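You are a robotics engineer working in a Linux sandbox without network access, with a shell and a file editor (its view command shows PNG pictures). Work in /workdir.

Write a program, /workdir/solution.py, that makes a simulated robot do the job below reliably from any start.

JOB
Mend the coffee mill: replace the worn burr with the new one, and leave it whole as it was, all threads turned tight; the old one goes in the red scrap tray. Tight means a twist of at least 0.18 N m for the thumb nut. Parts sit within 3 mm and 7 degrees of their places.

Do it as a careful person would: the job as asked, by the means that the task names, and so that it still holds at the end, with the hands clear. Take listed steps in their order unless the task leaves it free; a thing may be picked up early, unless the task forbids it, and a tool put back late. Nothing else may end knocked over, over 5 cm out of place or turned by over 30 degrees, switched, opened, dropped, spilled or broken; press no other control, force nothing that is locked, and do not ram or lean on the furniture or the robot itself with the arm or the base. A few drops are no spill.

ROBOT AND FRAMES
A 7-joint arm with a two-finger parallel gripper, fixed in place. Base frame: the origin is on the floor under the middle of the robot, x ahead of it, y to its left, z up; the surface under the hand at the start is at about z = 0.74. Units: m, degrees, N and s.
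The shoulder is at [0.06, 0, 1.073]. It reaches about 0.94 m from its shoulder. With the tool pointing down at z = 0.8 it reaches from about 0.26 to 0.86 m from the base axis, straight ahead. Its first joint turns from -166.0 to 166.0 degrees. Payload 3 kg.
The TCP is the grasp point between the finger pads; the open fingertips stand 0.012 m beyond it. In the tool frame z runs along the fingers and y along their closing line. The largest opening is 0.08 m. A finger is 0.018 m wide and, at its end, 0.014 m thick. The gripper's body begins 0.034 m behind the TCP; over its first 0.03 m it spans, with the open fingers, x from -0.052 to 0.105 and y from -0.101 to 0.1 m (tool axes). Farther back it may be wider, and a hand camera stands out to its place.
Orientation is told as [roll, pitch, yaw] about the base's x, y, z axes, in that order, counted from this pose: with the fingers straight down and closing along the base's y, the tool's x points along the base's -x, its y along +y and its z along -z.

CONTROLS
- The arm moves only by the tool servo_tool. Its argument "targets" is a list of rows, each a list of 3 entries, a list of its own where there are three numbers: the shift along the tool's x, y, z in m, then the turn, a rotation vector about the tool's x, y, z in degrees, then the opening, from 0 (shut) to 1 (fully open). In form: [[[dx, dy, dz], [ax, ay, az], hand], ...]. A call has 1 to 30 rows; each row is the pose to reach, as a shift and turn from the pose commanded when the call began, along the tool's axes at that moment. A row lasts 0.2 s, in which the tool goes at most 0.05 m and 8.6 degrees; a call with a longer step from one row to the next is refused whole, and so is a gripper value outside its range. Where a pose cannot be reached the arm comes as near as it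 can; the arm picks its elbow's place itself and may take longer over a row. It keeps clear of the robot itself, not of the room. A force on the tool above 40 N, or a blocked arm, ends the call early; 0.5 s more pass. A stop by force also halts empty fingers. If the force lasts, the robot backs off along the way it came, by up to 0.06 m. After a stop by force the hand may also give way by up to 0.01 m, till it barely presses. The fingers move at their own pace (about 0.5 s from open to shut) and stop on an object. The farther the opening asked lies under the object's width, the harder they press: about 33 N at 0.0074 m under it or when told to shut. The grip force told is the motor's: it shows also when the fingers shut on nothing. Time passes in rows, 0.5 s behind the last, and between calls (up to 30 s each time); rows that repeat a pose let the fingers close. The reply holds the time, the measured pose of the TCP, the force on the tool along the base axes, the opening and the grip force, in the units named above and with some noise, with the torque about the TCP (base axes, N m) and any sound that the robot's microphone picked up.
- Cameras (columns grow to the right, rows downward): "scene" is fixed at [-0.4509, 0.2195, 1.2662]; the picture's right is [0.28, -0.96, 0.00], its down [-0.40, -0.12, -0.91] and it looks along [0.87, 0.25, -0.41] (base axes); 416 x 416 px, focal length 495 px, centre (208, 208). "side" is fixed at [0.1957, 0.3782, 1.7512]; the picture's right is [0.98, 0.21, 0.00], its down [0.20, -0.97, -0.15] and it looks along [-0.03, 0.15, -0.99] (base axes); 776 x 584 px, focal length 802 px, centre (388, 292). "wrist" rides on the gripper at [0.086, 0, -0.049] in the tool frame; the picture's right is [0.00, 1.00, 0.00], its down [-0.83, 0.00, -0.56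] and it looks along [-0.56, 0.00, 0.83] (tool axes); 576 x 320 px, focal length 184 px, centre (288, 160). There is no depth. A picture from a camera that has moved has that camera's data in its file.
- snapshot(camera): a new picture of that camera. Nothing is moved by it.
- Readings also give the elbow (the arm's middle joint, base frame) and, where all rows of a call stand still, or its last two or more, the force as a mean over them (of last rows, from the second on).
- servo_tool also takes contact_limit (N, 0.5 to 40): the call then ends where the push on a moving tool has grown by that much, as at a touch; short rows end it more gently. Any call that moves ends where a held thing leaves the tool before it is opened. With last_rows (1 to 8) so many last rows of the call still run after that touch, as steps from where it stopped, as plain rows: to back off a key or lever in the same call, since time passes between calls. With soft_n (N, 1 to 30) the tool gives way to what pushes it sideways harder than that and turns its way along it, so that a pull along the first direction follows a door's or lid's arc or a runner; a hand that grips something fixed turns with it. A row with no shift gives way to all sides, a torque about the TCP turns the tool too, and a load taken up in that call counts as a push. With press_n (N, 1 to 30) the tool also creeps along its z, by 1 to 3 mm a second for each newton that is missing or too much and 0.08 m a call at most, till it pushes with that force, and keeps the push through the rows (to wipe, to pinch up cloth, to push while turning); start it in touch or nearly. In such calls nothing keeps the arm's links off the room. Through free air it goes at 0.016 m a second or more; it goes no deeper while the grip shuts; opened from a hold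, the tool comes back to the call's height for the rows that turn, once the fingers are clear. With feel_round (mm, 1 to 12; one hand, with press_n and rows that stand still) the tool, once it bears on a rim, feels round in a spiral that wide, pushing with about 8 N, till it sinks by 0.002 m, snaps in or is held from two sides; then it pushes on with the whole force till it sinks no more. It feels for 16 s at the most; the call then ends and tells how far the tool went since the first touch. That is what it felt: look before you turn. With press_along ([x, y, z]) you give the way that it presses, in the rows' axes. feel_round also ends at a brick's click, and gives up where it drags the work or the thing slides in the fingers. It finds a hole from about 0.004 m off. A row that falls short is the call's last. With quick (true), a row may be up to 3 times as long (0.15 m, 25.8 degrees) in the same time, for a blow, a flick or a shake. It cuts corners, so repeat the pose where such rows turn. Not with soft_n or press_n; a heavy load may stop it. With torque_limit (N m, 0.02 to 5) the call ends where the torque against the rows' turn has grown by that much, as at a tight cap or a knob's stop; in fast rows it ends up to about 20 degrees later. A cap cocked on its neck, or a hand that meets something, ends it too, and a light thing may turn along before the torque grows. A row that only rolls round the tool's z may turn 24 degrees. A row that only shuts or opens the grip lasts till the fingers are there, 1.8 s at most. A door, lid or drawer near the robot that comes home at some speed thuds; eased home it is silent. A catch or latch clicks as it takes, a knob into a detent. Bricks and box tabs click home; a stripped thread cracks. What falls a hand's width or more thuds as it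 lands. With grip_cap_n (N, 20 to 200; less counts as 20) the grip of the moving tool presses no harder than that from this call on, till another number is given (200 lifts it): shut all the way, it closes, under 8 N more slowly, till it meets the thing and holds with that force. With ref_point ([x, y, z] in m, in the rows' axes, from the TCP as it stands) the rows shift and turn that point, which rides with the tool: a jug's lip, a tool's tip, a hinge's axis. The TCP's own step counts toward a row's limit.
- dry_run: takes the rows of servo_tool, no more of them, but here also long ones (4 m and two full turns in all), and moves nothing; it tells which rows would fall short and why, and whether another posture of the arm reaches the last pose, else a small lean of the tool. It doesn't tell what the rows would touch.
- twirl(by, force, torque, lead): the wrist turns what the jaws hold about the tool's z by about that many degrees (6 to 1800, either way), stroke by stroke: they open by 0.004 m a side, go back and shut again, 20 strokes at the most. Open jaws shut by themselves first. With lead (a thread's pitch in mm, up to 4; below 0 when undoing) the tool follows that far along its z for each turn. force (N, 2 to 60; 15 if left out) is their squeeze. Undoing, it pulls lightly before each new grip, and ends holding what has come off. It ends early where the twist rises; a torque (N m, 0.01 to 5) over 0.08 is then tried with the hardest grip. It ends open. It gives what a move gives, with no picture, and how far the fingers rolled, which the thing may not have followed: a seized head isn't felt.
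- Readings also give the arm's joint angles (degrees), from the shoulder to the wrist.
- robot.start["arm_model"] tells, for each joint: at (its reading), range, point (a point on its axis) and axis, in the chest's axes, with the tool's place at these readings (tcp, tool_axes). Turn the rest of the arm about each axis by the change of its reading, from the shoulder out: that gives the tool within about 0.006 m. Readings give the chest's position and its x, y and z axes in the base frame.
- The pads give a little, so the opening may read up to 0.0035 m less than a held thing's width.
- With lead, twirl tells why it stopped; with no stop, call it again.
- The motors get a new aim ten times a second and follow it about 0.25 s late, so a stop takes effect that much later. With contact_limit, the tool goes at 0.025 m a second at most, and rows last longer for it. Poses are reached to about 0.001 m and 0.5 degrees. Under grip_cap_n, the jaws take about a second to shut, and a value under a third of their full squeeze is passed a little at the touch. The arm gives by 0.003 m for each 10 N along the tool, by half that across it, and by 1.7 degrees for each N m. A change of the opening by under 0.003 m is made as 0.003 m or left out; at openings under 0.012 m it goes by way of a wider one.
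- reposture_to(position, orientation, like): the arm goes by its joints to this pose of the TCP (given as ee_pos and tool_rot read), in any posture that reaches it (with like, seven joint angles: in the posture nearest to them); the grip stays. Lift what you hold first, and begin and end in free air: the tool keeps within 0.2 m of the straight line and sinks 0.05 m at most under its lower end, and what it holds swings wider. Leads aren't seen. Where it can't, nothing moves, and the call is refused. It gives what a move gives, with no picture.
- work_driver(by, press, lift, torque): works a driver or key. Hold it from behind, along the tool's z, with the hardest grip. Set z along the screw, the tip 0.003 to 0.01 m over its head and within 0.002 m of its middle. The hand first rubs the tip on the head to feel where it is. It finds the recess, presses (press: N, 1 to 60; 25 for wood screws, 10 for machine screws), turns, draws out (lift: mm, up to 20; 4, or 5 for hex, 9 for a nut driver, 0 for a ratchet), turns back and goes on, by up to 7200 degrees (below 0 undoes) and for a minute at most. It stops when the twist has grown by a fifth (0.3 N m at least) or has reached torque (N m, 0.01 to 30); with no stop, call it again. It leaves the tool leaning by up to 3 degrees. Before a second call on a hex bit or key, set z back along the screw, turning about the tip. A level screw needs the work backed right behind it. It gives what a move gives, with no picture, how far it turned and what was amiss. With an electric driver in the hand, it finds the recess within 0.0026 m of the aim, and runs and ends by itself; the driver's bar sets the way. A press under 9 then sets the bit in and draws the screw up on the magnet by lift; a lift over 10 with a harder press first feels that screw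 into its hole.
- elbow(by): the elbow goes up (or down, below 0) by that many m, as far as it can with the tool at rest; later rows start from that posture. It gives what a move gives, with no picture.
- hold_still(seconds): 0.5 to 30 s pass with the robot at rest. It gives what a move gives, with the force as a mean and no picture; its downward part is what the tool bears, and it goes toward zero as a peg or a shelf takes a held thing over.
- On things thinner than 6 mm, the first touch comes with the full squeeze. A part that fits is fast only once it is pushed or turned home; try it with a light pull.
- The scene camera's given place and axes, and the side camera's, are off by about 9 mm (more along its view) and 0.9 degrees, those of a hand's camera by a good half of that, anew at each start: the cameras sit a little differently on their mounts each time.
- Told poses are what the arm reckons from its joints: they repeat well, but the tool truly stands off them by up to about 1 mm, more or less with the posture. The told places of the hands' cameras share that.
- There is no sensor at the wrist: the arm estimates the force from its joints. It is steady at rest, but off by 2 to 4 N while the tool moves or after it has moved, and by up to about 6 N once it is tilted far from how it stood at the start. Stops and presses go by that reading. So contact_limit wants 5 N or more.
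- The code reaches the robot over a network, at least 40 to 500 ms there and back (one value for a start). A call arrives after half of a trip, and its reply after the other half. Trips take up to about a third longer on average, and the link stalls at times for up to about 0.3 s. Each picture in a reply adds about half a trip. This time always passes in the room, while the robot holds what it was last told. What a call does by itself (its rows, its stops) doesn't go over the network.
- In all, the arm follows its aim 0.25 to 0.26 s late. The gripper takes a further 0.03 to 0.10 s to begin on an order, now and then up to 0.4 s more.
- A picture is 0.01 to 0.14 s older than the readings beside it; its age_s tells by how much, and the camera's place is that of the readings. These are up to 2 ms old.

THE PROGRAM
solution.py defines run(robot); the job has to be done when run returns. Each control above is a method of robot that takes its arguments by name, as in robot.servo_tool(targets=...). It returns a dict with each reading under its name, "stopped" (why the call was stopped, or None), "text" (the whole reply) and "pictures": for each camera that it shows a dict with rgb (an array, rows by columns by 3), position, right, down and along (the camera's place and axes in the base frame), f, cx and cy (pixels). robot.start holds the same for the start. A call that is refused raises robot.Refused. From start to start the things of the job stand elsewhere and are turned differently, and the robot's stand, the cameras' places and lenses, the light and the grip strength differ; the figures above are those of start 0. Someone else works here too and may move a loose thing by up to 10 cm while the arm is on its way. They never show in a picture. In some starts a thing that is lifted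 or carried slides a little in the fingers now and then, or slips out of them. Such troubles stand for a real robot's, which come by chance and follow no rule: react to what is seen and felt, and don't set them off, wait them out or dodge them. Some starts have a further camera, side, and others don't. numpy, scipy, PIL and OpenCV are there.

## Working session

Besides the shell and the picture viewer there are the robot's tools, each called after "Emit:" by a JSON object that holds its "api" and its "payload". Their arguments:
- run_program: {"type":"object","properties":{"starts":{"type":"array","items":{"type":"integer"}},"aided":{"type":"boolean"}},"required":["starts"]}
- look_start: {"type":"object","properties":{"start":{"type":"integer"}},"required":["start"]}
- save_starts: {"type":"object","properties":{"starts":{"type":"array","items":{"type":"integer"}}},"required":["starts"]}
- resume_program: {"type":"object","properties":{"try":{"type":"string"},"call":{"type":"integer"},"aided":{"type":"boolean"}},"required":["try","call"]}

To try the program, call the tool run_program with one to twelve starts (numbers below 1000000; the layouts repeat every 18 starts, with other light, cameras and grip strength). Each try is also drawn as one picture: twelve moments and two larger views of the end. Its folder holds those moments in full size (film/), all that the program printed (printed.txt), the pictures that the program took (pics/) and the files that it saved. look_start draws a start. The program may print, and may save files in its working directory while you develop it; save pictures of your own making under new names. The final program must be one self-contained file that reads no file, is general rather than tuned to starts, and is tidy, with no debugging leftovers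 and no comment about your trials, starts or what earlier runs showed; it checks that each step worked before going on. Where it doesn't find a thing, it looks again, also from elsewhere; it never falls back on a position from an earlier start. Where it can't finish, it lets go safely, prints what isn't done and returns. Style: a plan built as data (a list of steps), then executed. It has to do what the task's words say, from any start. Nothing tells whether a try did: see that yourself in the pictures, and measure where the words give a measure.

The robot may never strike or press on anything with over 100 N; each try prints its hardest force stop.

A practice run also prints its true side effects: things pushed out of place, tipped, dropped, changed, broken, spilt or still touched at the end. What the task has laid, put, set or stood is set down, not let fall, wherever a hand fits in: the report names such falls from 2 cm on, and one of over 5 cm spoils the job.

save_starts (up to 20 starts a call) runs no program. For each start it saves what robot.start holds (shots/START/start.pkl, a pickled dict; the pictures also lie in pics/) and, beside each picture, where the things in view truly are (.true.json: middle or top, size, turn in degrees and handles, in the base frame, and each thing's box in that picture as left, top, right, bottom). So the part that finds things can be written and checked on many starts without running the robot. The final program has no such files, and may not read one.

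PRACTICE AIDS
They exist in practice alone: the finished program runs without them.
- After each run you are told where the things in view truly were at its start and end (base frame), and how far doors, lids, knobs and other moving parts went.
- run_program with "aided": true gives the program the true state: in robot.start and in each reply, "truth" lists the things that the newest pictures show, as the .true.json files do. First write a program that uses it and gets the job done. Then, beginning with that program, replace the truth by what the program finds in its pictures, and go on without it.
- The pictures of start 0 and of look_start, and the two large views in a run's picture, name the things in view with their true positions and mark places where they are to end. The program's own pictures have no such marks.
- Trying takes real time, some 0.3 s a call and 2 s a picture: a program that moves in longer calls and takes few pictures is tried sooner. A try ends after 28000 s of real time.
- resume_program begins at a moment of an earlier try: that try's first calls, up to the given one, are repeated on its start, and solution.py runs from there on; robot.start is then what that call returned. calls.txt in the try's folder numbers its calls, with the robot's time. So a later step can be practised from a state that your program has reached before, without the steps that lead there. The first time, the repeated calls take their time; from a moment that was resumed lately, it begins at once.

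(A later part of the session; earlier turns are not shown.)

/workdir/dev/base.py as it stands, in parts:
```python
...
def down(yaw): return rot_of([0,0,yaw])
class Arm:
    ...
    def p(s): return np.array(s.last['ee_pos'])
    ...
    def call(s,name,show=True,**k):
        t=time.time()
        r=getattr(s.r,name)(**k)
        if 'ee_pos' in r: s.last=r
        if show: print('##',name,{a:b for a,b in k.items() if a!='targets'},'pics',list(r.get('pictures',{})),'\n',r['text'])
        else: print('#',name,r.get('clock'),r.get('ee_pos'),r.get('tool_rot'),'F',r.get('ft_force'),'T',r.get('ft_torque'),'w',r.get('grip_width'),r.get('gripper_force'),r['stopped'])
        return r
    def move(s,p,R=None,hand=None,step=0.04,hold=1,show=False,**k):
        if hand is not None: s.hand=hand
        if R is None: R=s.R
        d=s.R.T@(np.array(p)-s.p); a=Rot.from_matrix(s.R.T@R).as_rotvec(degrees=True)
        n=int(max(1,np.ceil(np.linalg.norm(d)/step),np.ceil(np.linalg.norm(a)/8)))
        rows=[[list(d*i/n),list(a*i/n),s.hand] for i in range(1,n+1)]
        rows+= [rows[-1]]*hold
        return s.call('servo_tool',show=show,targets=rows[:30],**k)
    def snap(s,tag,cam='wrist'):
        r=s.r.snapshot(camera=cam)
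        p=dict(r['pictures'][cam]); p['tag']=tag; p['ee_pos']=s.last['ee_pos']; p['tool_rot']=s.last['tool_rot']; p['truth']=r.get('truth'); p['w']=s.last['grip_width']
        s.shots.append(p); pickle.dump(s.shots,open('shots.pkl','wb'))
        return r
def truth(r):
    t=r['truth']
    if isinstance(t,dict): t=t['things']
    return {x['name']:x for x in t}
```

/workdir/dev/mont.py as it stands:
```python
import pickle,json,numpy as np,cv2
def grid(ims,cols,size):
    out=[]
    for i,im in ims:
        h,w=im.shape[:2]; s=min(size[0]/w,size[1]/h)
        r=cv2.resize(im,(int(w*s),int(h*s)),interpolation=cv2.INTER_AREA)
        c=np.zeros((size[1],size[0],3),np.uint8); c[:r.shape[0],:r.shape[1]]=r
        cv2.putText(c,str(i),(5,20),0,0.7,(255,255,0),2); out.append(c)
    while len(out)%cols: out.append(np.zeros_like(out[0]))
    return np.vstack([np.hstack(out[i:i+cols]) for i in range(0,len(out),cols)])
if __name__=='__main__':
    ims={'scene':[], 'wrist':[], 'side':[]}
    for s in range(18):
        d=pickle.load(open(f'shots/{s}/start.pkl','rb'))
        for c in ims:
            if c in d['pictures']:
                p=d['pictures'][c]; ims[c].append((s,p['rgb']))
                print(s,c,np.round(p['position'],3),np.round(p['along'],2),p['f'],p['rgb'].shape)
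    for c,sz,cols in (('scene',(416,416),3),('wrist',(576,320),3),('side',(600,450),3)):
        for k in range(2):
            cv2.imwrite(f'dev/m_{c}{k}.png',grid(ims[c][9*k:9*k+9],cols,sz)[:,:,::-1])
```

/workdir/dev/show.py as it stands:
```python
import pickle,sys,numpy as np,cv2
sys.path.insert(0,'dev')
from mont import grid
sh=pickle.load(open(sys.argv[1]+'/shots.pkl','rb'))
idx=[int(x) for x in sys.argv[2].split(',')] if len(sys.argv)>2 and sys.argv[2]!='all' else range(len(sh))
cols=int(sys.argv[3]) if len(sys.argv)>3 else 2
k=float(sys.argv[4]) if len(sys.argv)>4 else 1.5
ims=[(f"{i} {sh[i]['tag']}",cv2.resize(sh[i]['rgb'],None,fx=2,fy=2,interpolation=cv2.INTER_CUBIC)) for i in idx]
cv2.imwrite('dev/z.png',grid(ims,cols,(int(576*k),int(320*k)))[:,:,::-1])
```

Emit:
{"api": "resume_program", "payload": {"try": "runs/002_start7", "call": 14, "aided": true}}

```text
start 7: the program ran to its end; ended at 196 s after 4 calls; force stops 0; side effects: cm nut is still touched; picture: runs/003_start7/film.png
truly, at the start (base frame, m): new burr middle [0.201, 0.712, 0.762], turned 84.0 degrees; mill crank middle [0.15, 0.562, 0.882], turned -30.0 degrees; thumb nut middle [0.12, 0.58, 0.89], turned -90.0 degrees; worn burr middle [0.12, 0.58, 0.844], turned -90.0 degrees; scrap top [0.063, 0.442, 0.744], turned -36.0 degrees; red scrap tray middle [0.063, 0.442, 0.75], turned -36.0 degrees
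truly, at the end (base frame, m): new burr middle [0.201, 0.712, 0.762], turned 84.0 degrees; mill crank middle [0.151, 0.562, 0.881], turned -29.0 degrees; thumb nut middle [0.12, 0.58, 0.904], turned 56.0 degrees; worn burr middle [0.12, 0.58, 0.844], turned -90.0 degrees; scrap top [0.063, 0.442, 0.744], turned -36.0 degrees; red scrap tray middle [0.063, 0.442, 0.75], turned -36.0 degrees; fermenting jar leaflet middle [0.406, 0.6, 0.873], turned 90.0 degrees; tower ring middle [0.045, 0.975, 0.75], turned -90.0 degrees
['stopped', 'text', 'clock', 'ee_pos', 'tool_rot', 'ft_force', 'mean force', 'ft_torque', 'grip_width', 'gripper_force', 'joint angles', 'elbow', 'chest position', 'chest axes', 'fingers rolled', 'strokes', 'truth', 'pictures', 'arm_model']
## twirl {'by': -720, 'force': 25, 'lead': -1.5} pics [] 
 clock: 138.2
ee_pos: [0.1202, 0.5796, 0.9044]
tool_rot: [0.8, -0.3, -49.5]
ft_force: [-0.2, -1.2, -0.5]
mean force: [-0.19, -1.12, -0.5]
ft_torque: [0.22, -0.02, 0.09]
grip_width: 0.04
gripper_force: 0.0
joint angles: [22.3, 42.2, 67.0, 116.9, -49.8, 55.4, -194.5]
elbow: [0.2499, 0.16, 1.285]
chest position: [0.0, -0.0, 1.0731]
chest axes: [[1.0, 0.0, 0.0], [0.0, 1.0, 0.0], [0.0, 0.0, 1.0]]
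fingers rolled: -720.0
strokes: 5
   T thumb nut [0.12, 0.58, 0.896] 62.0 0 [0.888, 0.903]
   T mill crank [0.151, 0.562, 0.881] -29.0 4 [0.862, 0.899]
## twirl {'by': -720, 'force': 25, 'lead': -1.5} pics [] 
 clock: 195.9
ee_pos: [0.1197, 0.5798, 0.9121]
tool_rot: [0.9, -0.1, -48.7]
ft_force: [-0.2, -2.1, -1.5]
ft_torque: [0.2, -0.02, -0.05]
grip_width: 0.0247
gripper_force: 23.7
joint angles: [21.4, 42.0, 68.3, 116.9, -49.5, 56.0, -195.2]
elbow: [0.25, 0.1569, 1.287]
chest position: [0.0, -0.0, 1.0731]
chest axes: [[1.0, 0.0, 0.0], [0.0, 1.0, 0.0], [0.0, 0.0, 1.0]]
fingers rolled: -720.0
strokes: 5
stopped: it has come off its thread and is still held
   T thumb nut [0.12, 0.58, 0.904] 56.0 2 [0.896, 0.912]
   T mill crank [0.151, 0.562, 0.881] -29.0 4 [0.862, 0.899]
```

```bash
cd /workdir; cat runs/003_start7/calls.txt | tail -5; cat >> dev/base.py <<'E'
def tt(r,*names):
    T=truth(r)
    for n in names:
        if n in T: print('   T',n,T[n]['centre'],T[n]['yaw'],T[n]['tilt'],T[n]['foot_top_z'])
    return T
E
cat dev/base.py > solution.py; cat >> solution.py <<'E'
def run(robot):
    a=Arm(robot)
    if 'ee_pos' not in robot.start: a.last=robot.hold_still(seconds=0.5)
    c=np.array([0.12,0.58])
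    a.hand=0.0
    a.move([*c,0.95],down(-30),step=0.01); tt(a.snap('nut up'),'thumb nut')
    q=[-0.02,0.62]
    a.move([*q,0.95],down(-30)); a.move([*q,0.78],down(-30)); 
    a.move([*q,0.75],down(-30),contact_limit=6,show=True); tt(a.snap('nut dn'),'thumb nut')
    a.move(a.p,down(-30),hand=0.5,hold=3); a.move([*q,0.80],down(-30)); tt(a.snap('nut laid'),'thumb nut')
    a.move([*q,0.95],down(-30)); a.move([*c,0.93],down(-30)); a.snap('spindle')
    a.move([*c,0.881],down(-30),step=0.01,contact_limit=8); a.snap('hub')
    a.move(a.p,down(-30),hand=0,hold=5);tt(a.snap('hub held'),'mill crank')
    a.move([*c,0.93],down(-30),step=0.005); tt(a.snap('crank up'),'mill crank','worn burr')
    q=[0.03,0.73]
    a.move([*q,0.93],down(-30)); a.move([*q,0.78],down(-30)); 
    a.move([*q,0.75],down(-30),contact_limit=6,show=True); tt(a.snap('crank dn'),'mill crank')
    a.move(a.p,down(-30),hand=0.5,hold=3); a.move([*q,0.80],down(-30)); tt(a.snap('crank laid'),'mill crank')
    a.move([*q,0.95],down(-30)); a.move([*c,0.92],down(-30)); a.snap('spindle')
    a.move([*c,0.862],down(-30),step=0.01,contact_limit=8); a.snap('burr')
    a.move(a.p,down(-30),hand=0,hold=5);tt(a.snap('burr held'),'worn burr')
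    a.move([*c,0.96],down(-30),step=0.005); tt(a.snap('burr up'),'worn burr')
    q=[0.063,0.442]
    a.move([*q,0.96],down(-30)); a.move([*q,0.81],down(-30)); 
    a.move([*q,0.77],down(-30),contact_limit=6,show=True); tt(a.snap('burr dn'),'worn burr')
    a.move(a.p,down(-30),hand=0.5,hold=3); a.move([*q,0.95],down(-30)); tt(a.snap('burr laid'),'worn burr')
    a.move([*c,0.92],down(-30),hand=1); a.snap('bare')
    a.move([*c,0.88],down(-30),hand=1); a.snap('bare')
    a.move([c[0]+0.06,c[1]-0.035,0.91],down(-30),hand=1); a.snap('bare top')
E
```

```text
14 79.4 s twirl
15 138.2 s twirl
16 138.2 s snapshot
17 195.9 s twirl
18 195.9 s snapshot
```

Emit:
{"api": "resume_program", "payload": {"try": "runs/003_start7", "call": 17, "aided": true}}

```text
start 7: the program ran to its end; ended at 250 s after 47 calls; force stops 0; side effects: none; picture: runs/004_start7/film.png
truly, at the start (base frame, m): new burr middle [0.201, 0.712, 0.762], turned 84.0 degrees; mill crank middle [0.15, 0.562, 0.882], turned -30.0 degrees; thumb nut middle [0.12, 0.58, 0.89], turned -90.0 degrees; worn burr middle [0.12, 0.58, 0.844], turned -90.0 degrees; scrap top [0.063, 0.442, 0.744], turned -36.0 degrees; red scrap tray middle [0.063, 0.442, 0.75], turned -36.0 degrees
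truly, at the end (base frame, m): new burr middle [0.201, 0.712, 0.762], turned 84.0 degrees; mill crank middle [0.062, 0.712, 0.755], turned -29.0 degrees; thumb nut middle [-0.02, 0.62, 0.747], turned 75.0 degrees; worn burr middle [0.063, 0.442, 0.766], turned -90.0 degrees; scrap top [0.063, 0.442, 0.744], turned -36.0 degrees; red scrap tray middle [0.063, 0.442, 0.75], turned -36.0 degrees; fermenting jar leaflet middle [0.406, 0.6, 0.873], turned 90.0 degrees
 servo_tool 224.3 [0.03, 0.7301, 0.7998] [0.0, 0.0, -29.9] F [-0.1, -1.3, 1.4] T [0.12, -0.13, 0.01] w 0.0404 0.0 None
   T mill crank [0.062, 0.712, 0.755] -29.0 0 [0.74, 0.771]
# servo_tool 226.0 [0.0298, 0.7296, 0.9501] [0.0, 0.0, -30.4] F [1.5, -1.5, 0.8] T [0.11, 0.18, 0.01] w 0.0404 0.1 None
# servo_tool 227.8 [0.1207, 0.5803, 0.9194] [0.1, 0.0, -29.8] F [-0.7, -1.2, 0.2] T [0.14, -0.07, 0.11] w 0.0404 0.0 None
# servo_tool 230.9 [0.12, 0.58, 0.8623] [0.0, -0.1, -29.8] F [0.9, -2.1, -0.2] T [0.18, 0.03, 0.07] w 0.0404 0.0 None
# servo_tool 232.8 [0.12, 0.5799, 0.8624] [0.0, -0.1, -30.3] F [1.7, -0.1, 0.6] T [-0.09, 0.12, 0.07] w 0.0196 40.0 None
   T worn burr [0.12, 0.58, 0.844] -90.0 0 [0.822, 0.867]
# servo_tool 237.6 [0.1202, 0.5802, 0.9602] [0.0, 0.4, -29.8] F [1.6, -2.6, -0.8] T [0.24, -0.01, -0.04] w 0.0196 40.2 None
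   T worn burr [0.12, 0.58, 0.942] -90.0 0 [0.92, 0.965]
# servo_tool 239.3 [0.063, 0.4416, 0.9598] [0.0, -0.1, -29.9] F [0.4, -0.4, -1.6] T [0.06, -0.15, 0.12] w 0.0196 39.6 None
# servo_tool 240.8 [0.0623, 0.4422, 0.8105] [0.1, -0.1, -30.1] F [0.6, -1.8, 0.0] T [0.23, 0.12, 0.09] w 0.0196 39.8 None
## servo_tool {'contact_limit': 6} pics [] 
 clock: 241.8
ee_pos: [0.0624, 0.4439, 0.8104]
tool_rot: [1.6, 0.4, -30.6]
ft_force: [-0.1, 5.7, -0.4]
ft_torque: [-0.1, -0.2, -0.09]
grip_width: 0.0196
gripper_force: 40.6
joint angles: [2.0, 77.0, 79.0, 141.1, -91.9, 72.4, -187.0]
elbow: [0.368, 0.092, 1.1293]
joints allow a turn about the tool's z of: [300.0, -20.0]
chest position: [0.0003, 0.001, 1.0731]
chest axes: [[1.0, 0.0, -0.0003], [0.0, 1.0, -0.0011], [0.0003, 0.0011, 1.0]]
stopped in row 1: the force on the tool changed by as much as was asked; the commanded pose now lies on the row's line, as far along as the tool got
   T worn burr [0.063, 0.441, 0.793] -90.0 2 [0.77, 0.817]
# servo_tool 243.8 [0.0623, 0.4417, 0.8117] [-0.7, -0.1, -30.2] F [0.3, -4.1, 4.9] T [0.58, -0.23, -0.11] w 0.0396 0.2 None
# servo_tool 245.4 [0.0639, 0.4453, 0.9482] [-1.3, -0.2, -29.4] F [1.1, 0.0, 0.3] T [-0.09, 0.07, 0.01] w 0.0396 0.1 None
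   T worn burr [0.063, 0.442, 0.766] -90.0 0 [0.744, 0.789]
# servo_tool 247.0 [0.12, 0.5792, 0.92] [0.3, 0.1, -29.8] F [2.5, -0.5, 0.2] T [0.04, 0.18, 0.04] w 0.0796 0.0 None
# servo_tool 248.3 [0.1201, 0.5804, 0.8807] [-0.1, 0.0, -30.3] F [0.7, -0.7, 1.0] T [0.15, 0.04, 0.06] w 0.0796 0.1 None
# servo_tool 249.5 [0.1804, 0.5453, 0.9099] [0.0, 0.0, -29.8] F [-0.1, -1.3, 0.1] T [0.06, -0.03, 0.04] w 0.0796 0.1 None
```

```bash
cd /workdir; head -c 6500 runs/004_start7/printed.txt | grep -v -E "^(chest|elbow|ft_torque|joints allow)" | cut -c1-170; python3 dev/show.py runs/004_start7 all 3 1.1
```

```text
# servo_tool 197.4 [0.1201, 0.5803, 0.9504] [-0.1, 0.2, -30.2] F [1.3, -1.1, 0.8] T [0.1, 0.08, -0.1] w 0.0244 39.2 None
   T thumb nut [0.12, 0.581, 0.942] 74.0 1 [0.934, 0.949]
# servo_tool 199.2 [-0.0205, 0.619, 0.9491] [0.1, -0.2, -29.8] F [-0.3, -0.9, -0.1] T [0.2, -0.02, 0.01] w 0.0244 39.2 None
# servo_tool 201.0 [-0.0202, 0.6201, 0.7802] [0.1, -0.2, -29.9] F [0.1, -1.0, 1.0] T [0.12, 0.0, 0.08] w 0.0244 38.9 None
## servo_tool {'contact_limit': 6} pics [] 
 clock: 203.0
ee_pos: [-0.0199, 0.6199, 0.7561]
tool_rot: [0.0, 0.3, -29.9]
ft_force: [1.3, -0.4, 1.0]
grip_width: 0.0244
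gripper_force: 39.1
joint angles: [43.7, 70.0, 60.7, 102.4, -73.8, 58.3, -194.0]
stopped in row 2: the force on the tool changed by as much as was asked; the commanded pose now lies on the row's line, as far along as the tool got
   T thumb nut [-0.02, 0.62, 0.748] 75.0 0 [0.74, 0.755]
# servo_tool 204.4 [-0.0199, 0.6199, 0.7561] [0.0, 0.3, -29.9] F [1.3, 0.1, 0.2] T [0.0, 0.07, 0.05] w 0.0395 0.0 None
# servo_tool 205.6 [-0.0206, 0.6204, 0.7996] [0.0, -0.2, -29.8] F [1.3, -1.9, 0.5] T [0.09, 0.07, -0.02] w 0.0395 0.0 None
   T thumb nut [-0.02, 0.62, 0.747] 75.0 0 [0.74, 0.755]
# servo_tool 207.2 [-0.0201, 0.6209, 0.9504] [0.1, -0.1, -30.3] F [0.1, -0.6, 1.2] T [0.16, -0.18, 0.01] w 0.0395 0.1 None
# servo_tool 208.8 [0.1204, 0.5794, 0.9298] [-0.2, 0.0, -30.2] F [-1.3, -0.8, 0.5] T [0.1, -0.25, 0.01] w 0.0395 0.0 None
# servo_tool 211.5 [0.1198, 0.58, 0.8807] [-0.2, -0.1, -29.7] F [0.3, -0.5, -1.0] T [0.12, 0.0, 0.09] w 0.0395 0.2 None
# servo_tool 213.4 [0.1198, 0.5801, 0.8809] [0.3, 0.0, -30.2] F [0.1, -0.9, 0.1] T [0.13, -0.06, 0.05] w 0.0215 40.1 None
   T mill crank [0.151, 0.562, 0.881] -30.0 4 [0.862, 0.899]
# servo_tool 216.2 [0.1202, 0.5804, 0.9298] [0.0, 0.1, -29.9] F [1.0, -0.7, -0.2] T [0.04, 0.08, 0.02] w 0.0215 39.9 None
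   T mill crank [0.152, 0.563, 0.93] -29.0 4 [0.911, 0.948]
   T worn burr [0.12, 0.58, 0.844] -90.0 0 [0.822, 0.867]
# servo_tool 218.1 [0.0298, 0.7294, 0.9301] [0.0, 0.0, -29.9] F [-0.3, -0.1, 0.0] T [0.0, -0.04, -0.02] w 0.0215 40.0 None
# servo_tool 219.7 [0.0298, 0.7303, 0.7795] [0.1, 0.1, -29.9] F [1.2, -0.6, 0.2] T [0.16, 0.09, -0.13] w 0.0215 39.7 None
## servo_tool {'contact_limit': 6} pics [] 
 clock: 221.7
ee_pos: [0.0306, 0.7293, 0.7531]
tool_rot: [0.0, -0.1, -29.9]
ft_force: [-0.4, 0.1, 0.7]
grip_width: 0.0215
gripper_force: 40.5
joint angles: [50.9, 87.3, 71.1, 72.2, -81.4, 73.0, -208.7]
stopped in row 2: the force on the tool changed by as much as was asked; the commanded pose now lies on the row's line, as far along as the tool got
   T mill crank [0.062, 0.712, 0.755] -29.0 0 [0.74, 0.771]
# servo_tool 223.2 [0.0306, 0.7293, 0.7531] [0.0, -0.1, -29.9] F [-0.5, 0.3, 0.4] T [-0.04, -0.09, 0.05] w 0.0404 0.2 None
# servo_tool 224.3 [0.03, 0.7301, 0.7998] [0.0, 0.0, -29.9] F [-0.1, -1.3, 1.4] T [0.12, -0.13, 0.01] w 0.0404 0.0 None
   T mill crank [0.062, 0.712, 0.755] -29.0 0 [0.74, 0.771]
# servo_tool 226.0 [0.0298, 0.7296, 0.9501] [0.0, 0.0, -30.4] F [1.5, -1.5, 0.8] T [0.11, 0.18, 0.01] w 0.0404 0.1 None
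# servo_tool 227.8 [0.1207, 0.5803, 0.9194] [0.1, 0.0, -29.8] F [-0.7, -1.2, 0.2] T [0.14, -0.07, 0.11] w 0.0404 0.0 None
# servo_tool 230.9 [0.12, 0.58, 0.8623] [0.0, -0.1, -29.8] F [0.9, -2.1, -0.2] T [0.18, 0.03, 0.07] w 0.0404 0.0 None
# servo_tool 232.8 [0.12, 0.5799, 0.8624] [0.0, -0.1, -30.3] F [1.7, -0.1, 0.6] T [-0.09, 0.12, 0.07] w 0.0196 40.0 None
   T worn burr [0.12, 0.58, 0.844] -90.0 0 [0.822, 0.867]
# servo_tool 237.6 [0.1202, 0.5802, 0.9602] [0.0, 0.4, -29.8] F [1.6, -2.6, -0.8] T [0.24, -0.01, -0.04] w 0.0196 40.2 None
   T worn burr [0.12, 0.58, 0.942] -90.0 0 [0.92, 0.965]
# servo_tool 239.3 [0.063, 0.4416, 0.9598] [0.0, -0.1, -29.9] F [0.4, -0.4, -1.6] T [0.06, -0.15, 0.12] w 0.0196 39.6 None
# servo_tool 240.8 [0.0623, 0.4422, 0.8105] [0.1, -0.1, -30.1] F [0.6, -1.8, 0.0] T [0.23, 0.12, 0.09] w 0.0196 39.8 None
## servo_tool {'contact_limit': 6} pics [] 
 clock: 241.8
ee_pos: [0.0624, 0.4439, 0.8104]
tool_rot: [1.6, 0.4, -30.6]
ft_force: [-0.1, 5.7, -0.4]
grip_width: 0.0196
gripper_force: 40.6
joint angles: [2.0, 77.0, 79.0, 141.1, -91.9, 72.4, -187.0]
stopped in row 1: the force on the tool changed by as much as was asked; the commanded pose now lies on the row's line, as far along as the tool got
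   T worn burr [0.063, 0.441, 0.793] -90.0 2 [0.77, 0.817]
# servo_tool 243.8 [0.0623, 0.4417, 0.8117] [-0.7, -0.1, -30.2] F [0.3, -4.1, 4.9] T [0.58, -0.23, -0.11] w 0.0396 0.2 None
# servo_tool 245.4 [0.0639, 0.4453, 0.9482] [-1.3, -0.2, -29.4] F [1.1, 0.0, 0.3] T [-0.09, 0.07, 0.01] w 0.0396 0.1 None
   T worn burr [0.063, 0.442, 0.766] -90.0 0 [0.744, 0.789]
# servo_tool 247.0 [0.12, 0.5792, 0.92] [0.3, 0.1, -29.8] F [2.5, -0.5, 0.2] T [0.04, 0.18, 0.04] w 0.0796 0.0 None
# servo_tool 248.3 [0.1201, 0.5804, 0.8807] [-0.1, 0.0, -30.3] F [0.7, -0.7, 1.0] T [0.15, 0.04, 0.06] w 0.0796 0.1 None
# servo_tool 249.5 [0.1804, 0.5453, 0.9099] [0.0, 0.0, -29.8] F [-0.1, -1.3, 0.1] T [0.06, -0.03, 0.04] w 0.0796 0.1 None
```

View /workdir/dev/z.png

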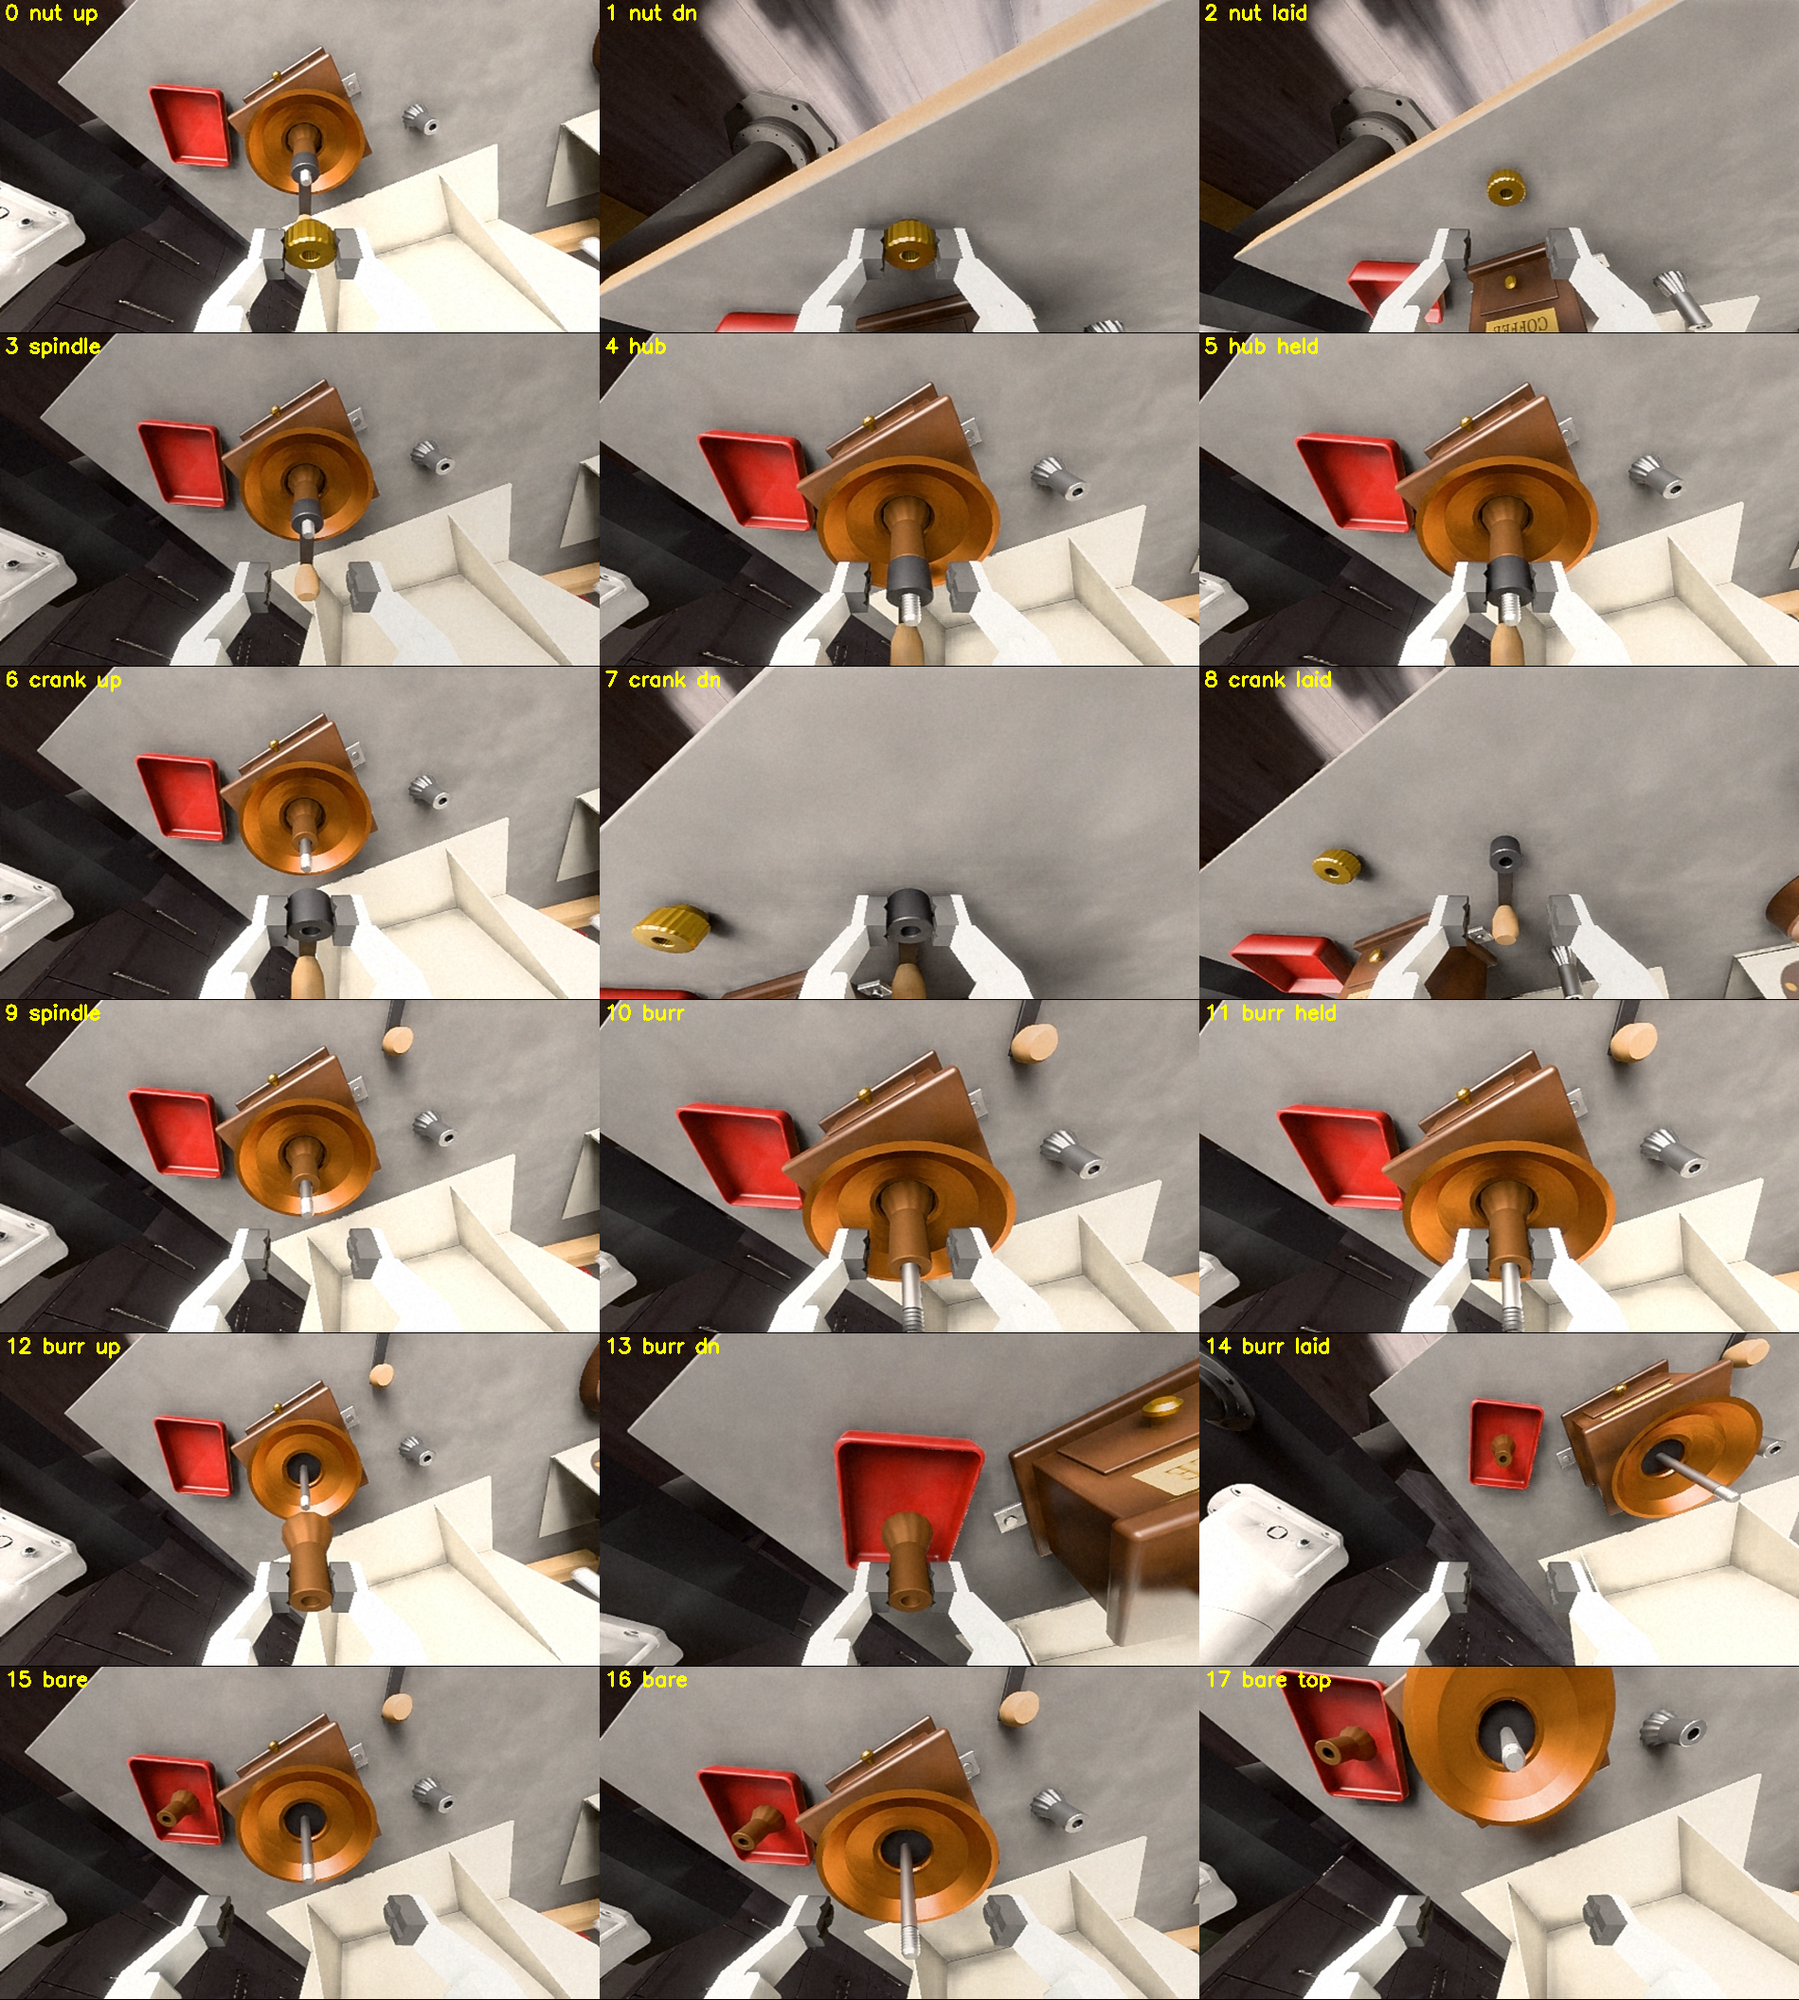

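```bash
cd /workdir; tail -3 runs/004_start7/calls.txt; cat dev/base.py > solution.py; cat >> solution.py <<'E'
def run(robot):
    a=Arm(robot)
    if 'ee_pos' not in robot.start: a.last=robot.hold_still(seconds=0.5)
    c=np.array([0.12,0.58])
    a.move([*c,1.0],down(-30),hand=0.6)
    q=[0.201,0.712]; Y=238.5
    try:
        a.call('reposture_to',position=[*q,0.98],orientation=[0,0,Y-360],like=[79,20,0,100,0,60,-160])
    except robot.Refused as e: print(e)
    a.move([*q,0.84],down(Y)); a.snap('new')
    a.move([*q,0.780],down(Y),step=0.02); a.snap('new')
    a.move(a.p,down(Y),hand=0,hold=5);tt(a.snap('held'),'new burr')
    a.move([*q,0.96],down(Y)); a.move([c[0]+0.002,c[1],0.96],down(Y)); tt(a.snap('above'),'new burr')
    a.move([c[0]+0.002,c[1],0.940],down(Y)); tt(a.snap('above'),'new burr')
    a.move([c[0]+0.002,c[1],0.92],down(Y),step=0.002,contact_limit=6,show=True); tt(a.snap('touch'),'new burr')
    a.call('servo_tool',targets=[[[0,0,0],[0,0,0],0]]*10,press_n=8,feel_round=4); tt(a.snap('felt'),'new burr')
    a.move([a.p[0],a.p[1],0.855],down(Y),step=0.004,contact_limit=8,show=True); tt(a.snap('in'),'new burr')
E
```

```text
62 248.3 s snapshot
63 249.5 s servo_tool
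64 249.6 s snapshot
```

Emit:
{"api": "resume_program", "payload": {"try": "runs/004_start7", "call": 64, "aided": true}}

```text
start 7: the program ran to its end; ended at 282 s after 19 calls; force stops 0; side effects: cm burr is still touched; picture: runs/005_start7/film.png
truly, at the start (base frame, m): new burr middle [0.201, 0.712, 0.762], turned 84.0 degrees; mill crank middle [0.15, 0.562, 0.882], turned -30.0 degrees; thumb nut middle [0.12, 0.58, 0.89], turned -90.0 degrees; worn burr middle [0.12, 0.58, 0.844], turned -90.0 degrees; scrap top [0.063, 0.442, 0.744], turned -36.0 degrees; red scrap tray middle [0.063, 0.442, 0.75], turned -36.0 degrees
truly, at the end (base frame, m): new burr middle [0.12, 0.579, 0.845], turned 83.0 degrees; mill crank middle [0.062, 0.712, 0.755], turned -29.0 degrees; thumb nut middle [-0.02, 0.62, 0.747], turned 75.0 degrees; worn burr middle [0.063, 0.442, 0.766], turned -90.0 degrees; scrap top [0.063, 0.442, 0.744], turned -36.0 degrees; red scrap tray middle [0.063, 0.442, 0.75], turned -36.0 degrees; fermenting jar leaflet middle [0.406, 0.6, 0.873], turned 90.0 degrees; tower ring middle [0.045, 0.975, 0.75], turned -90.0 degrees
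 0.1, -1.4] T [0.04, -0.09, 0.02] w 0.0196 39.3 None
# servo_tool 262.8 [0.1222, 0.5803, 0.9605] [-0.2, 0.1, -121.4] F [1.4, -0.4, -1.3] T [0.05, 0.09, 0.04] w 0.0196 40.2 None
   T new burr [0.122, 0.581, 0.943] 84.0 0 [0.92, 0.965]
# servo_tool 263.8 [0.122, 0.5798, 0.9401] [-0.1, -0.1, -121.4] F [1.8, -0.7, 0.3] T [0.05, 0.13, 0.06] w 0.0196 40.1 None
   T new burr [0.122, 0.58, 0.922] 84.0 0 [0.9, 0.945]
## servo_tool {'contact_limit': 6} pics [] 
 clock: 265.8
ee_pos: [0.1213, 0.5804, 0.9323]
tool_rot: [-0.1, -0.1, -121.4]
ft_force: [-0.5, -0.4, -1.0]
ft_torque: [0.02, -0.04, 0.0]
grip_width: 0.0196
gripper_force: 39.6
joint angles: [77.3, 16.2, 6.8, 119.2, -2.5, 44.8, -152.9]
elbow: [0.087, 0.1649, 1.3538]
joints allow a turn about the tool's z of: [290.0, -60.0]
chest position: [0.0, -0.0, 1.0731]
chest axes: [[1.0, 0.0, 0.0], [0.0, 1.0, 0.0], [0.0, 0.0, 1.0]]
stopped in row 7: the force on the tool changed by as much as was asked; the commanded pose now lies on the row's line, as far along as the tool got
   T new burr [0.121, 0.58, 0.915] 84.0 2 [0.891, 0.938]
## servo_tool {'press_n': 8, 'feel_round': 4} pics [] 
 clock: 280.3
ee_pos: [0.1202, 0.5795, 0.8621]
tool_rot: [0.2, 0.4, -121.7]
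ft_force: [-0.6, 0.4, 1.6]
mean force: [-3.34, -1.03, 3.42]
ft_torque: [0.16, -0.14, 0.09]
grip_width: 0.0195
gripper_force: 40.5
joint angles: [76.5, 23.5, 7.6, 120.6, -5.7, 35.9, -150.3]
elbow: [0.0958, 0.198, 1.3299]
joints allow a turn about the tool's z of: [290.0, -90.0]
the tool went since the first touch: [-0.0003, -0.0004, -0.0003]
chest position: [0.0, -0.0, 1.0731]
chest axes: [[1.0, 0.0, 0.0], [0.0, 1.0, 0.0], [0.0, 0.0, 1.0]]
stopped in row 10: it sank and bears again, or is held from two sides; the commanded pose is now the measured one
   T new burr [0.12, 0.58, 0.845] 83.0 0 [0.822, 0.867]
## servo_tool {'contact_limit': 8} pics [] 
 clock: 281.5
ee_pos: [0.12, 0.5795, 0.8621]
tool_rot: [0.1, 0.4, -121.6]
ft_force: [0.3, -0.7, 1.7]
ft_torque: [0.16, -0.15, 0.12]
grip_width: 0.0195
gripper_force: 39.9
joint angles: [76.3, 23.5, 7.8, 120.6, -5.8, 35.9, -150.2]
elbow: [0.0969, 0.1983, 1.3301]
joints allow a turn about the tool's z of: [290.0, -90.0]
chest position: [0.0, -0.0, 1.0731]
chest axes: [[1.0, 0.0, 0.0], [0.0, 1.0, 0.0], [0.0, 0.0, 1.0]]
stopped in row 3: the force on the tool changed by as much as was asked; the commanded pose now lies on the row's line, as far along as the tool got
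   T new burr [0.12, 0.579, 0.845] 83.0 0 [0.822, 0.867]
```

```bash
cd /workdir; tail -1 runs/005_start7/calls.txt; head -30 runs/005_start7/printed.txt | cut -c1-170; sed -i "s/'\\\\n',r\['text'\])/'\\\\n',' | '.join(l for l in r['text'].split('\\\\n') if not l.startswith(('chest','elbow','joints allow'))))/" dev/base.py; cat dev/base.py > solution.py; cat >> solution.py <<'E'
def run(robot):
    a=Arm(robot)
    if 'ee_pos' not in robot.start: a.last=robot.hold_still(seconds=0.5)
    c=np.array([0.12,0.58]); Y=238.5
    a.move(a.p,hand=0.5,hold=3); a.move([*c,0.97],down(Y))
    Y=150
    a.move([*c,0.97],down(Y))
    q=[0.0312,0.7295]
    a.move([*q,0.97],down(Y)); a.move([*q,0.80],down(Y)); a.snap('crank'); a.move([*q,0.7545],down(Y),step=0.01)
    a.move(a.p,down(Y),hand=0,hold=5);tt(a.snap('held'),'mill crank')
    a.move([*q,0.93],down(Y)); a.move([*c,0.93],down(Y));  a.move([*c,0.915],down(Y)); tt(a.snap('above'),'mill crank')
    a.move([*c,0.875],down(Y),step=0.002,contact_limit=6,show=True); tt(a.snap('touch'),'mill crank')
    if a.p[2]>0.885:
        a.call('servo_tool',targets=[[[0,0,0],[0,0,0],0]]*10,press_n=8,feel_round=4); tt(a.snap('felt'),'mill crank')
    a.move(a.p,hand=0.5,hold=3); a.move([*c,0.95],down(Y)); tt(a.snap('on'),'mill crank')
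    Y=180
    q=[-0.02,0.62]
    a.move([*q,0.95],down(Y)); a.move([*q,0.80],down(Y)); a.snap('nut'); a.move([*q,0.7545],down(Y),step=0.01)
    a.move(a.p,down(Y),hand=0,hold=5);tt(a.snap('held'),'thumb nut')
    a.move([*q,0.93],down(Y)); a.move([*c,0.93],down(Y));  a.move([*c,0.915],down(Y)); tt(a.snap('above'),'thumb nut')
    a.move([*c,0.895],down(Y),step=0.002,contact_limit=6,show=True); tt(a.snap('touch'),'thumb nut')
    for i in range(5):
        r=a.call('twirl',by=720,force=20,lead=1.25,torque=0.25)
        tt(a.snap('tw'),'thumb nut','mill crank')
        if r['stopped']: break
E
```

```text
83 281.6 s snapshot
# servo_tool 251.0 [0.1192, 0.5798, 1.0] [-0.1, -0.1, -29.8] F [1.0, -1.1, -0.2] T [0.09, -0.07, 0.17] w 0.0476 0.0 None
## reposture_to {'position': [0.201, 0.712, 0.98], 'orientation': [0, 0, -121.5], 'like': [79, 20, 0, 100, 0, 60, -160]} pics [] 
 clock: 254.5
ee_pos: [0.2006, 0.7118, 0.9805]
tool_rot: [0.1, 0.0, -121.6]
ft_force: [0.3, -1.2, 0.5]
ft_torque: [0.11, -0.09, 0.17]
grip_width: 0.0476
gripper_force: 0.1
joint angles: [76.4, 36.8, 3.3, 78.4, -2.3, 64.9, -158.4]
elbow: [0.115, 0.249, 1.277]
chest position: [0.0, -0.0, 1.0731]
chest axes: [[1.0, 0.0, 0.0], [0.0, 1.0, 0.0], [0.0, 0.0, 1.0]]
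# servo_tool 256.1 [0.201, 0.7125, 0.8391] [0.1, 0.0, -121.6] F [-0.8, -1.3, -0.6] T [0.09, -0.26, 0.07] w 0.0476 0.0 None
# servo_tool 257.5 [0.2013, 0.7115, 0.7801] [-0.3, -0.1, -121.0] F [1.1, 0.4, 0.4] T [-0.03, 0.07, 0.11] w 0.0476 0.0 None
# servo_tool 259.4 [0.201, 0.7118, 0.7804] [0.2, -0.1, -121.9] F [2.5, -0.3, 1.0] T [-0.05, 0.15, 0.15] w 0.0196 40.3 None
   T new burr [0.201, 0.712, 0.763] 84.0 0 [0.74, 0.785]
# servo_tool 261.2 [0.201, 0.7108, 0.9594] [0.0, 0.2, -121.5] F [0.2, 0.1, -1.4] T [0.04, -0.09, 0.02] w 0.0196 39.3 None
# servo_tool 262.8 [0.1222, 0.5803, 0.9605] [-0.2, 0.1, -121.4] F [1.4, -0.4, -1.3] T [0.05, 0.09, 0.04] w 0.0196 40.2 None
   T new burr [0.122, 0.581, 0.943] 84.0 0 [0.92, 0.965]
# servo_tool 263.8 [0.122, 0.5798, 0.9401] [-0.1, -0.1, -121.4] F [1.8, -0.7, 0.3] T [0.05, 0.13, 0.06] w 0.0196 40.1 None
   T new burr [0.122, 0.58, 0.922] 84.0 0 [0.9, 0.945]
## servo_tool {'contact_limit': 6} pics [] 
 clock: 265.8
ee_pos: [0.1213, 0.5804, 0.9323]
tool_rot: [-0.1, -0.1, -121.4]
ft_force: [-0.5, -0.4, -1.0]
ft_torque: [0.02, -0.04, 0.0]
grip_width: 0.0196
gripper_force: 39.6
```

Emit:
{"api": "resume_program", "payload": {"try": "runs/005_start7", "call": 83, "aided": true}}

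```text
start 7: the program ran to its end; ended at 314 s after 32 calls; force stops 1, the hardest at 44 N; side effects: none; picture: runs/006_start7/film.png
truly, at the start (base frame, m): new burr middle [0.201, 0.712, 0.762], turned 84.0 degrees; mill crank middle [0.15, 0.562, 0.882], turned -30.0 degrees; thumb nut middle [0.12, 0.58, 0.89], turned -90.0 degrees; worn burr middle [0.12, 0.58, 0.844], turned -90.0 degrees; scrap top [0.063, 0.442, 0.744], turned -36.0 degrees; red scrap tray middle [0.063, 0.442, 0.75], turned -36.0 degrees
truly, at the end (base frame, m): new burr middle [0.12, 0.58, 0.844], turned 84.0 degrees; mill crank middle [0.151, 0.562, 0.881], turned -30.0 degrees; thumb nut middle [-0.02, 0.62, 0.747], turned 75.0 degrees; worn burr middle [0.063, 0.442, 0.766], turned -90.0 degrees; scrap top [0.063, 0.442, 0.744], turned -36.0 degrees; red scrap tray middle [0.063, 0.442, 0.75], turned -36.0 degrees; fermenting jar leaflet middle [0.406, 0.6, 0.873], turned 90.0 degrees; tower ring middle [0.045, 0.975, 0.75], turned -90.0 degrees
.5803, 0.8815] [-0.1, 0.2, 150.1] F [-0.7, -0.5, -1.1] T [0.12, -0.1, 0.12] w 0.0404 0.0 None
# servo_tool 298.9 [0.1208, 0.5801, 0.9501] [0.0, -0.3, 150.1] F [0.4, -1.4, 0.4] T [0.26, -0.01, -0.01] w 0.0404 0.0 None
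   T mill crank [0.151, 0.562, 0.881] -30.0 4 [0.861, 0.9]
# servo_tool 300.6 [-0.02, 0.6192, 0.9497] [0.1, -0.1, -180.0] F [1.0, -0.4, 0.6] T [0.0, 0.21, 0.01] w 0.0404 0.0 None
# servo_tool 302.1 [-0.02, 0.6204, 0.7998] [-0.2, 0.1, 179.9] F [0.5, -2.7, 0.1] T [0.19, 0.02, 0.03] w 0.0404 0.0 None
# servo_tool 303.6 [-0.0163, 0.6246, 0.7902] [-1.2, 6.8, 178.6] F [2.3, -0.4, 3.5] T [0.0, 0.05, -0.06] w 0.0404 0.1 stopped in row 5: the force on the tool passed its limit at 44 N (the readings are from after the stop); the commanded pose is now the measured one
# servo_tool 305.4 [-0.0206, 0.6253, 0.7948] [-0.4, -0.5, -179.6] F [-9.8, 1.5, 6.6] T [-0.09, -1.14, 0.03] w 0.0 27.4 None
   T thumb nut [-0.02, 0.62, 0.747] 75.0 0 [0.74, 0.755]
# servo_tool 307.0 [-0.0109, 0.6191, 0.9263] [0.5, -1.7, 179.6] F [-1.2, -0.7, 1.2] T [0.08, -0.15, 0.02] w 0.0 27.6 None
# servo_tool 308.6 [0.1204, 0.5805, 0.9303] [-0.1, 0.0, -180.0] F [-0.9, 0.9, -0.9] T [-0.05, -0.21, 0.03] w 0.0 27.5 None
# servo_tool 309.5 [0.1197, 0.5799, 0.9149] [-0.1, 0.0, 180.0] F [-0.2, -1.1, 0.7] T [0.06, 0.01, 0.16] w 0.0 27.9 None
   T thumb nut [-0.02, 0.62, 0.747] 75.0 0 [0.74, 0.755]
## servo_tool {'contact_limit': 6} pics [] 
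 clock: 311.7 | ee_pos: [0.1196, 0.5805, 0.9065] | tool_rot: [-0.1, 0.0, 180.0] | ft_force: [0.8, 0.7, 2.8] | ft_torque: [-0.16, 0.02, 0.1] | grip_width: 0.0 | gripper_force: 27.6 | joint angles: [75.3, 18.8, 9.0, 119.9, -4.3, 41.5, -92.9] | stops so far: 1, the hardest at 44 N | stopped in row 7: the force on the tool changed by as much as was asked; the commanded pose now lies on the row's line, as far along as the tool got
   T thumb nut [-0.02, 0.62, 0.747] 75.0 0 [0.74, 0.755]
## twirl {'by': 720, 'force': 20, 'lead': 1.25, 'torque': 0.25} pics [] 
 clock: 313.8 | ee_pos: [0.1195, 0.5805, 0.9066] | tool_rot: [-0.1, 0.0, -180.0] | ft_force: [0.8, 1.1, 2.4] | mean force: [0.81, 1.07, 2.44] | ft_torque: [-0.15, 0.01, 0.11] | grip_width: 0.0 | gripper_force: 28.1 | joint angles: [75.3, 18.8, 9.0, 119.9, -4.3, 41.5, -92.9] | stops so far: 1, the hardest at 44 N | fingers rolled: 0.0 | strokes: 0 | stopped: the jaws are shut, and hold nothing
   T thumb nut [-0.02, 0.62, 0.747] 75.0 0 [0.74, 0.755]
   T mill crank [0.151, 0.562, 0.881] -30.0 4 [0.861, 0.9]
```

```bash
cd /workdir; head -16 runs/006_start7/printed.txt | cut -c1-330; sed -n 84,104p runs/006_start7/calls.txt | tr '\n' ';'; cat dev/base.py > solution.py; cat >> solution.py <<'E'
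def run(robot):
    a=Arm(robot)
    if 'ee_pos' not in robot.start: a.last=robot.hold_still(seconds=0.5)
    c=np.array([0.12,0.58]); 
    a.move([*c,0.97],down(60)); 
    Y=0
    a.move([*c,0.97],down(Y)); 
    q=[-0.02,0.62]
    a.move([*q,0.95],down(Y)); a.move([*q,0.80],down(Y)); a.snap('nut'); a.move([*q,0.7545],down(Y),step=0.01)
    a.move(a.p,down(Y),hand=0,hold=5);tt(a.snap('held'),'thumb nut')
    a.move([*q,0.93],down(Y)); Y=120; a.move([*c,0.93],down(Y));  a.move([*c,0.915],down(Y)); tt(a.snap('above'),'thumb nut')
    a.move([*c,0.895],down(Y),step=0.002,contact_limit=6,show=True); tt(a.snap('touch'),'thumb nut')
    for i in range(5):
        r=a.call('twirl',by=720,force=20,lead=1.25,torque=0.25)
        tt(a.snap('tw'),'thumb nut','mill crank')
        if r['stopped']: break
E
```

```text
# servo_tool 275.3 [0.1201, 0.5802, 0.8621] [-0.1, 0.4, -121.4] F [0.9, -0.9, -0.1] T [0.08, 0.02, 0.06] w 0.0396 0.0 None
# servo_tool 276.7 [0.1199, 0.5804, 0.9704] [-0.1, 0.2, -121.4] F [0.5, -0.8, 0.9] T [0.11, -0.03, 0.02] w 0.0396 0.1 None
# servo_tool 279.8 [0.12, 0.5795, 0.9696] [0.1, 0.0, 150.0] F [0.3, -1.0, 0.3] T [0.14, -0.03, 0.15] w 0.0396 0.0 None
# servo_tool 281.6 [0.0309, 0.7302, 0.9692] [0.1, 0.0, 150.1] F [-0.6, -2.6, -0.1] T [0.33, -0.27, 0.04] w 0.0396 0.0 None
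# servo_tool 283.3 [0.0321, 0.7285, 0.7996] [-0.1, 0.2, 149.6] F [-0.9, -0.4, 1.2] T [-0.05, -0.06, 0.23] w 0.0396 0.1 None
# servo_tool 285.2 [0.0316, 0.7299, 0.7549] [-0.1, 0.2, 150.1] F [-0.8, -2.0, 1.1] T [0.21, -0.1, 0.06] w 0.0396 0.0 None
# servo_tool 286.9 [0.0312, 0.73, 0.7549] [0.0, -0.2, 150.1] F [1.3, -1.3, 0.4] T [0.12, 0.06, -0.02] w 0.0215 39.8 None
   T mill crank [0.062, 0.712, 0.756] -30.0 0 [0.74, 0.771]
# servo_tool 288.8 [0.0314, 0.7301, 0.9301] [0.1, -0.1, 150.1] F [1.2, -0.6, -0.2] T [0.0, -0.01, 0.09] w 0.0215 40.7 None
# servo_tool 290.5 [0.1198, 0.5795, 0.9305] [0.1, -0.1, 150.1] F [0.3, -0.8, -0.9] T [0.01, -0.07, -0.05] w 0.0215 40.0 None
# servo_tool 291.4 [0.12, 0.5801, 0.9141] [0.1, 0.3, 149.6] F [-0.2, -1.8, 0.3] T [0.29, -0.07, 0.04] w 0.0215 39.6 None
   T mill crank [0.15, 0.562, 0.915] -31.0 0 [0.9, 0.931]
## servo_tool {'contact_limit': 6} pics [] 
 clock: 296.1 | ee_pos: [0.1199, 0.5803, 0.8815] | tool_rot: [-0.1, 0.2, 150.1] | ft_force: [-0.3, -1.0, -0.2] | ft_torque: [0.14, -0.07, 0.12] | grip_width: 0.0215 | gripper_force: 40.4 | joint angles: [82.6, 21.3, 1.5, 120.1, -1.2, 38.6, -65.1] | stopped in row 20: the force on the tool changed by as much as was asked; the com
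   T mill crank [0.15, 0.563, 0.883] -30.0 0 [0.867, 0.898]
# servo_tool 297.8 [0.1199, 0.5803, 0.8815] [-0.1, 0.2, 150.1] F [-0.7, -0.5, -1.1] T [0.12, -0.1, 0.12] w 0.0404 0.0 None
84 275.3 s servo_tool;85 276.7 s servo_tool;86 279.8 s servo_tool;87 281.6 s servo_tool;88 283.3 s servo_tool;89 283.4 s snapshot;90 285.2 s servo_tool;91 286.9 s servo_tool;92 287.0 s snapshot;93 288.8 s servo_tool;94 290.5 s servo_tool;95 291.4 s servo_tool;96 291.5 s snapshot;97 296.1 s servo_tool;98 296.2 s snapshot;99 297.8 s servo_tool;100 298.9 s servo_tool;101 299.0 s snapshot;102 300.6 s servo_tool;103 302.1 s servo_tool;104 302.2 s snapshot;
```

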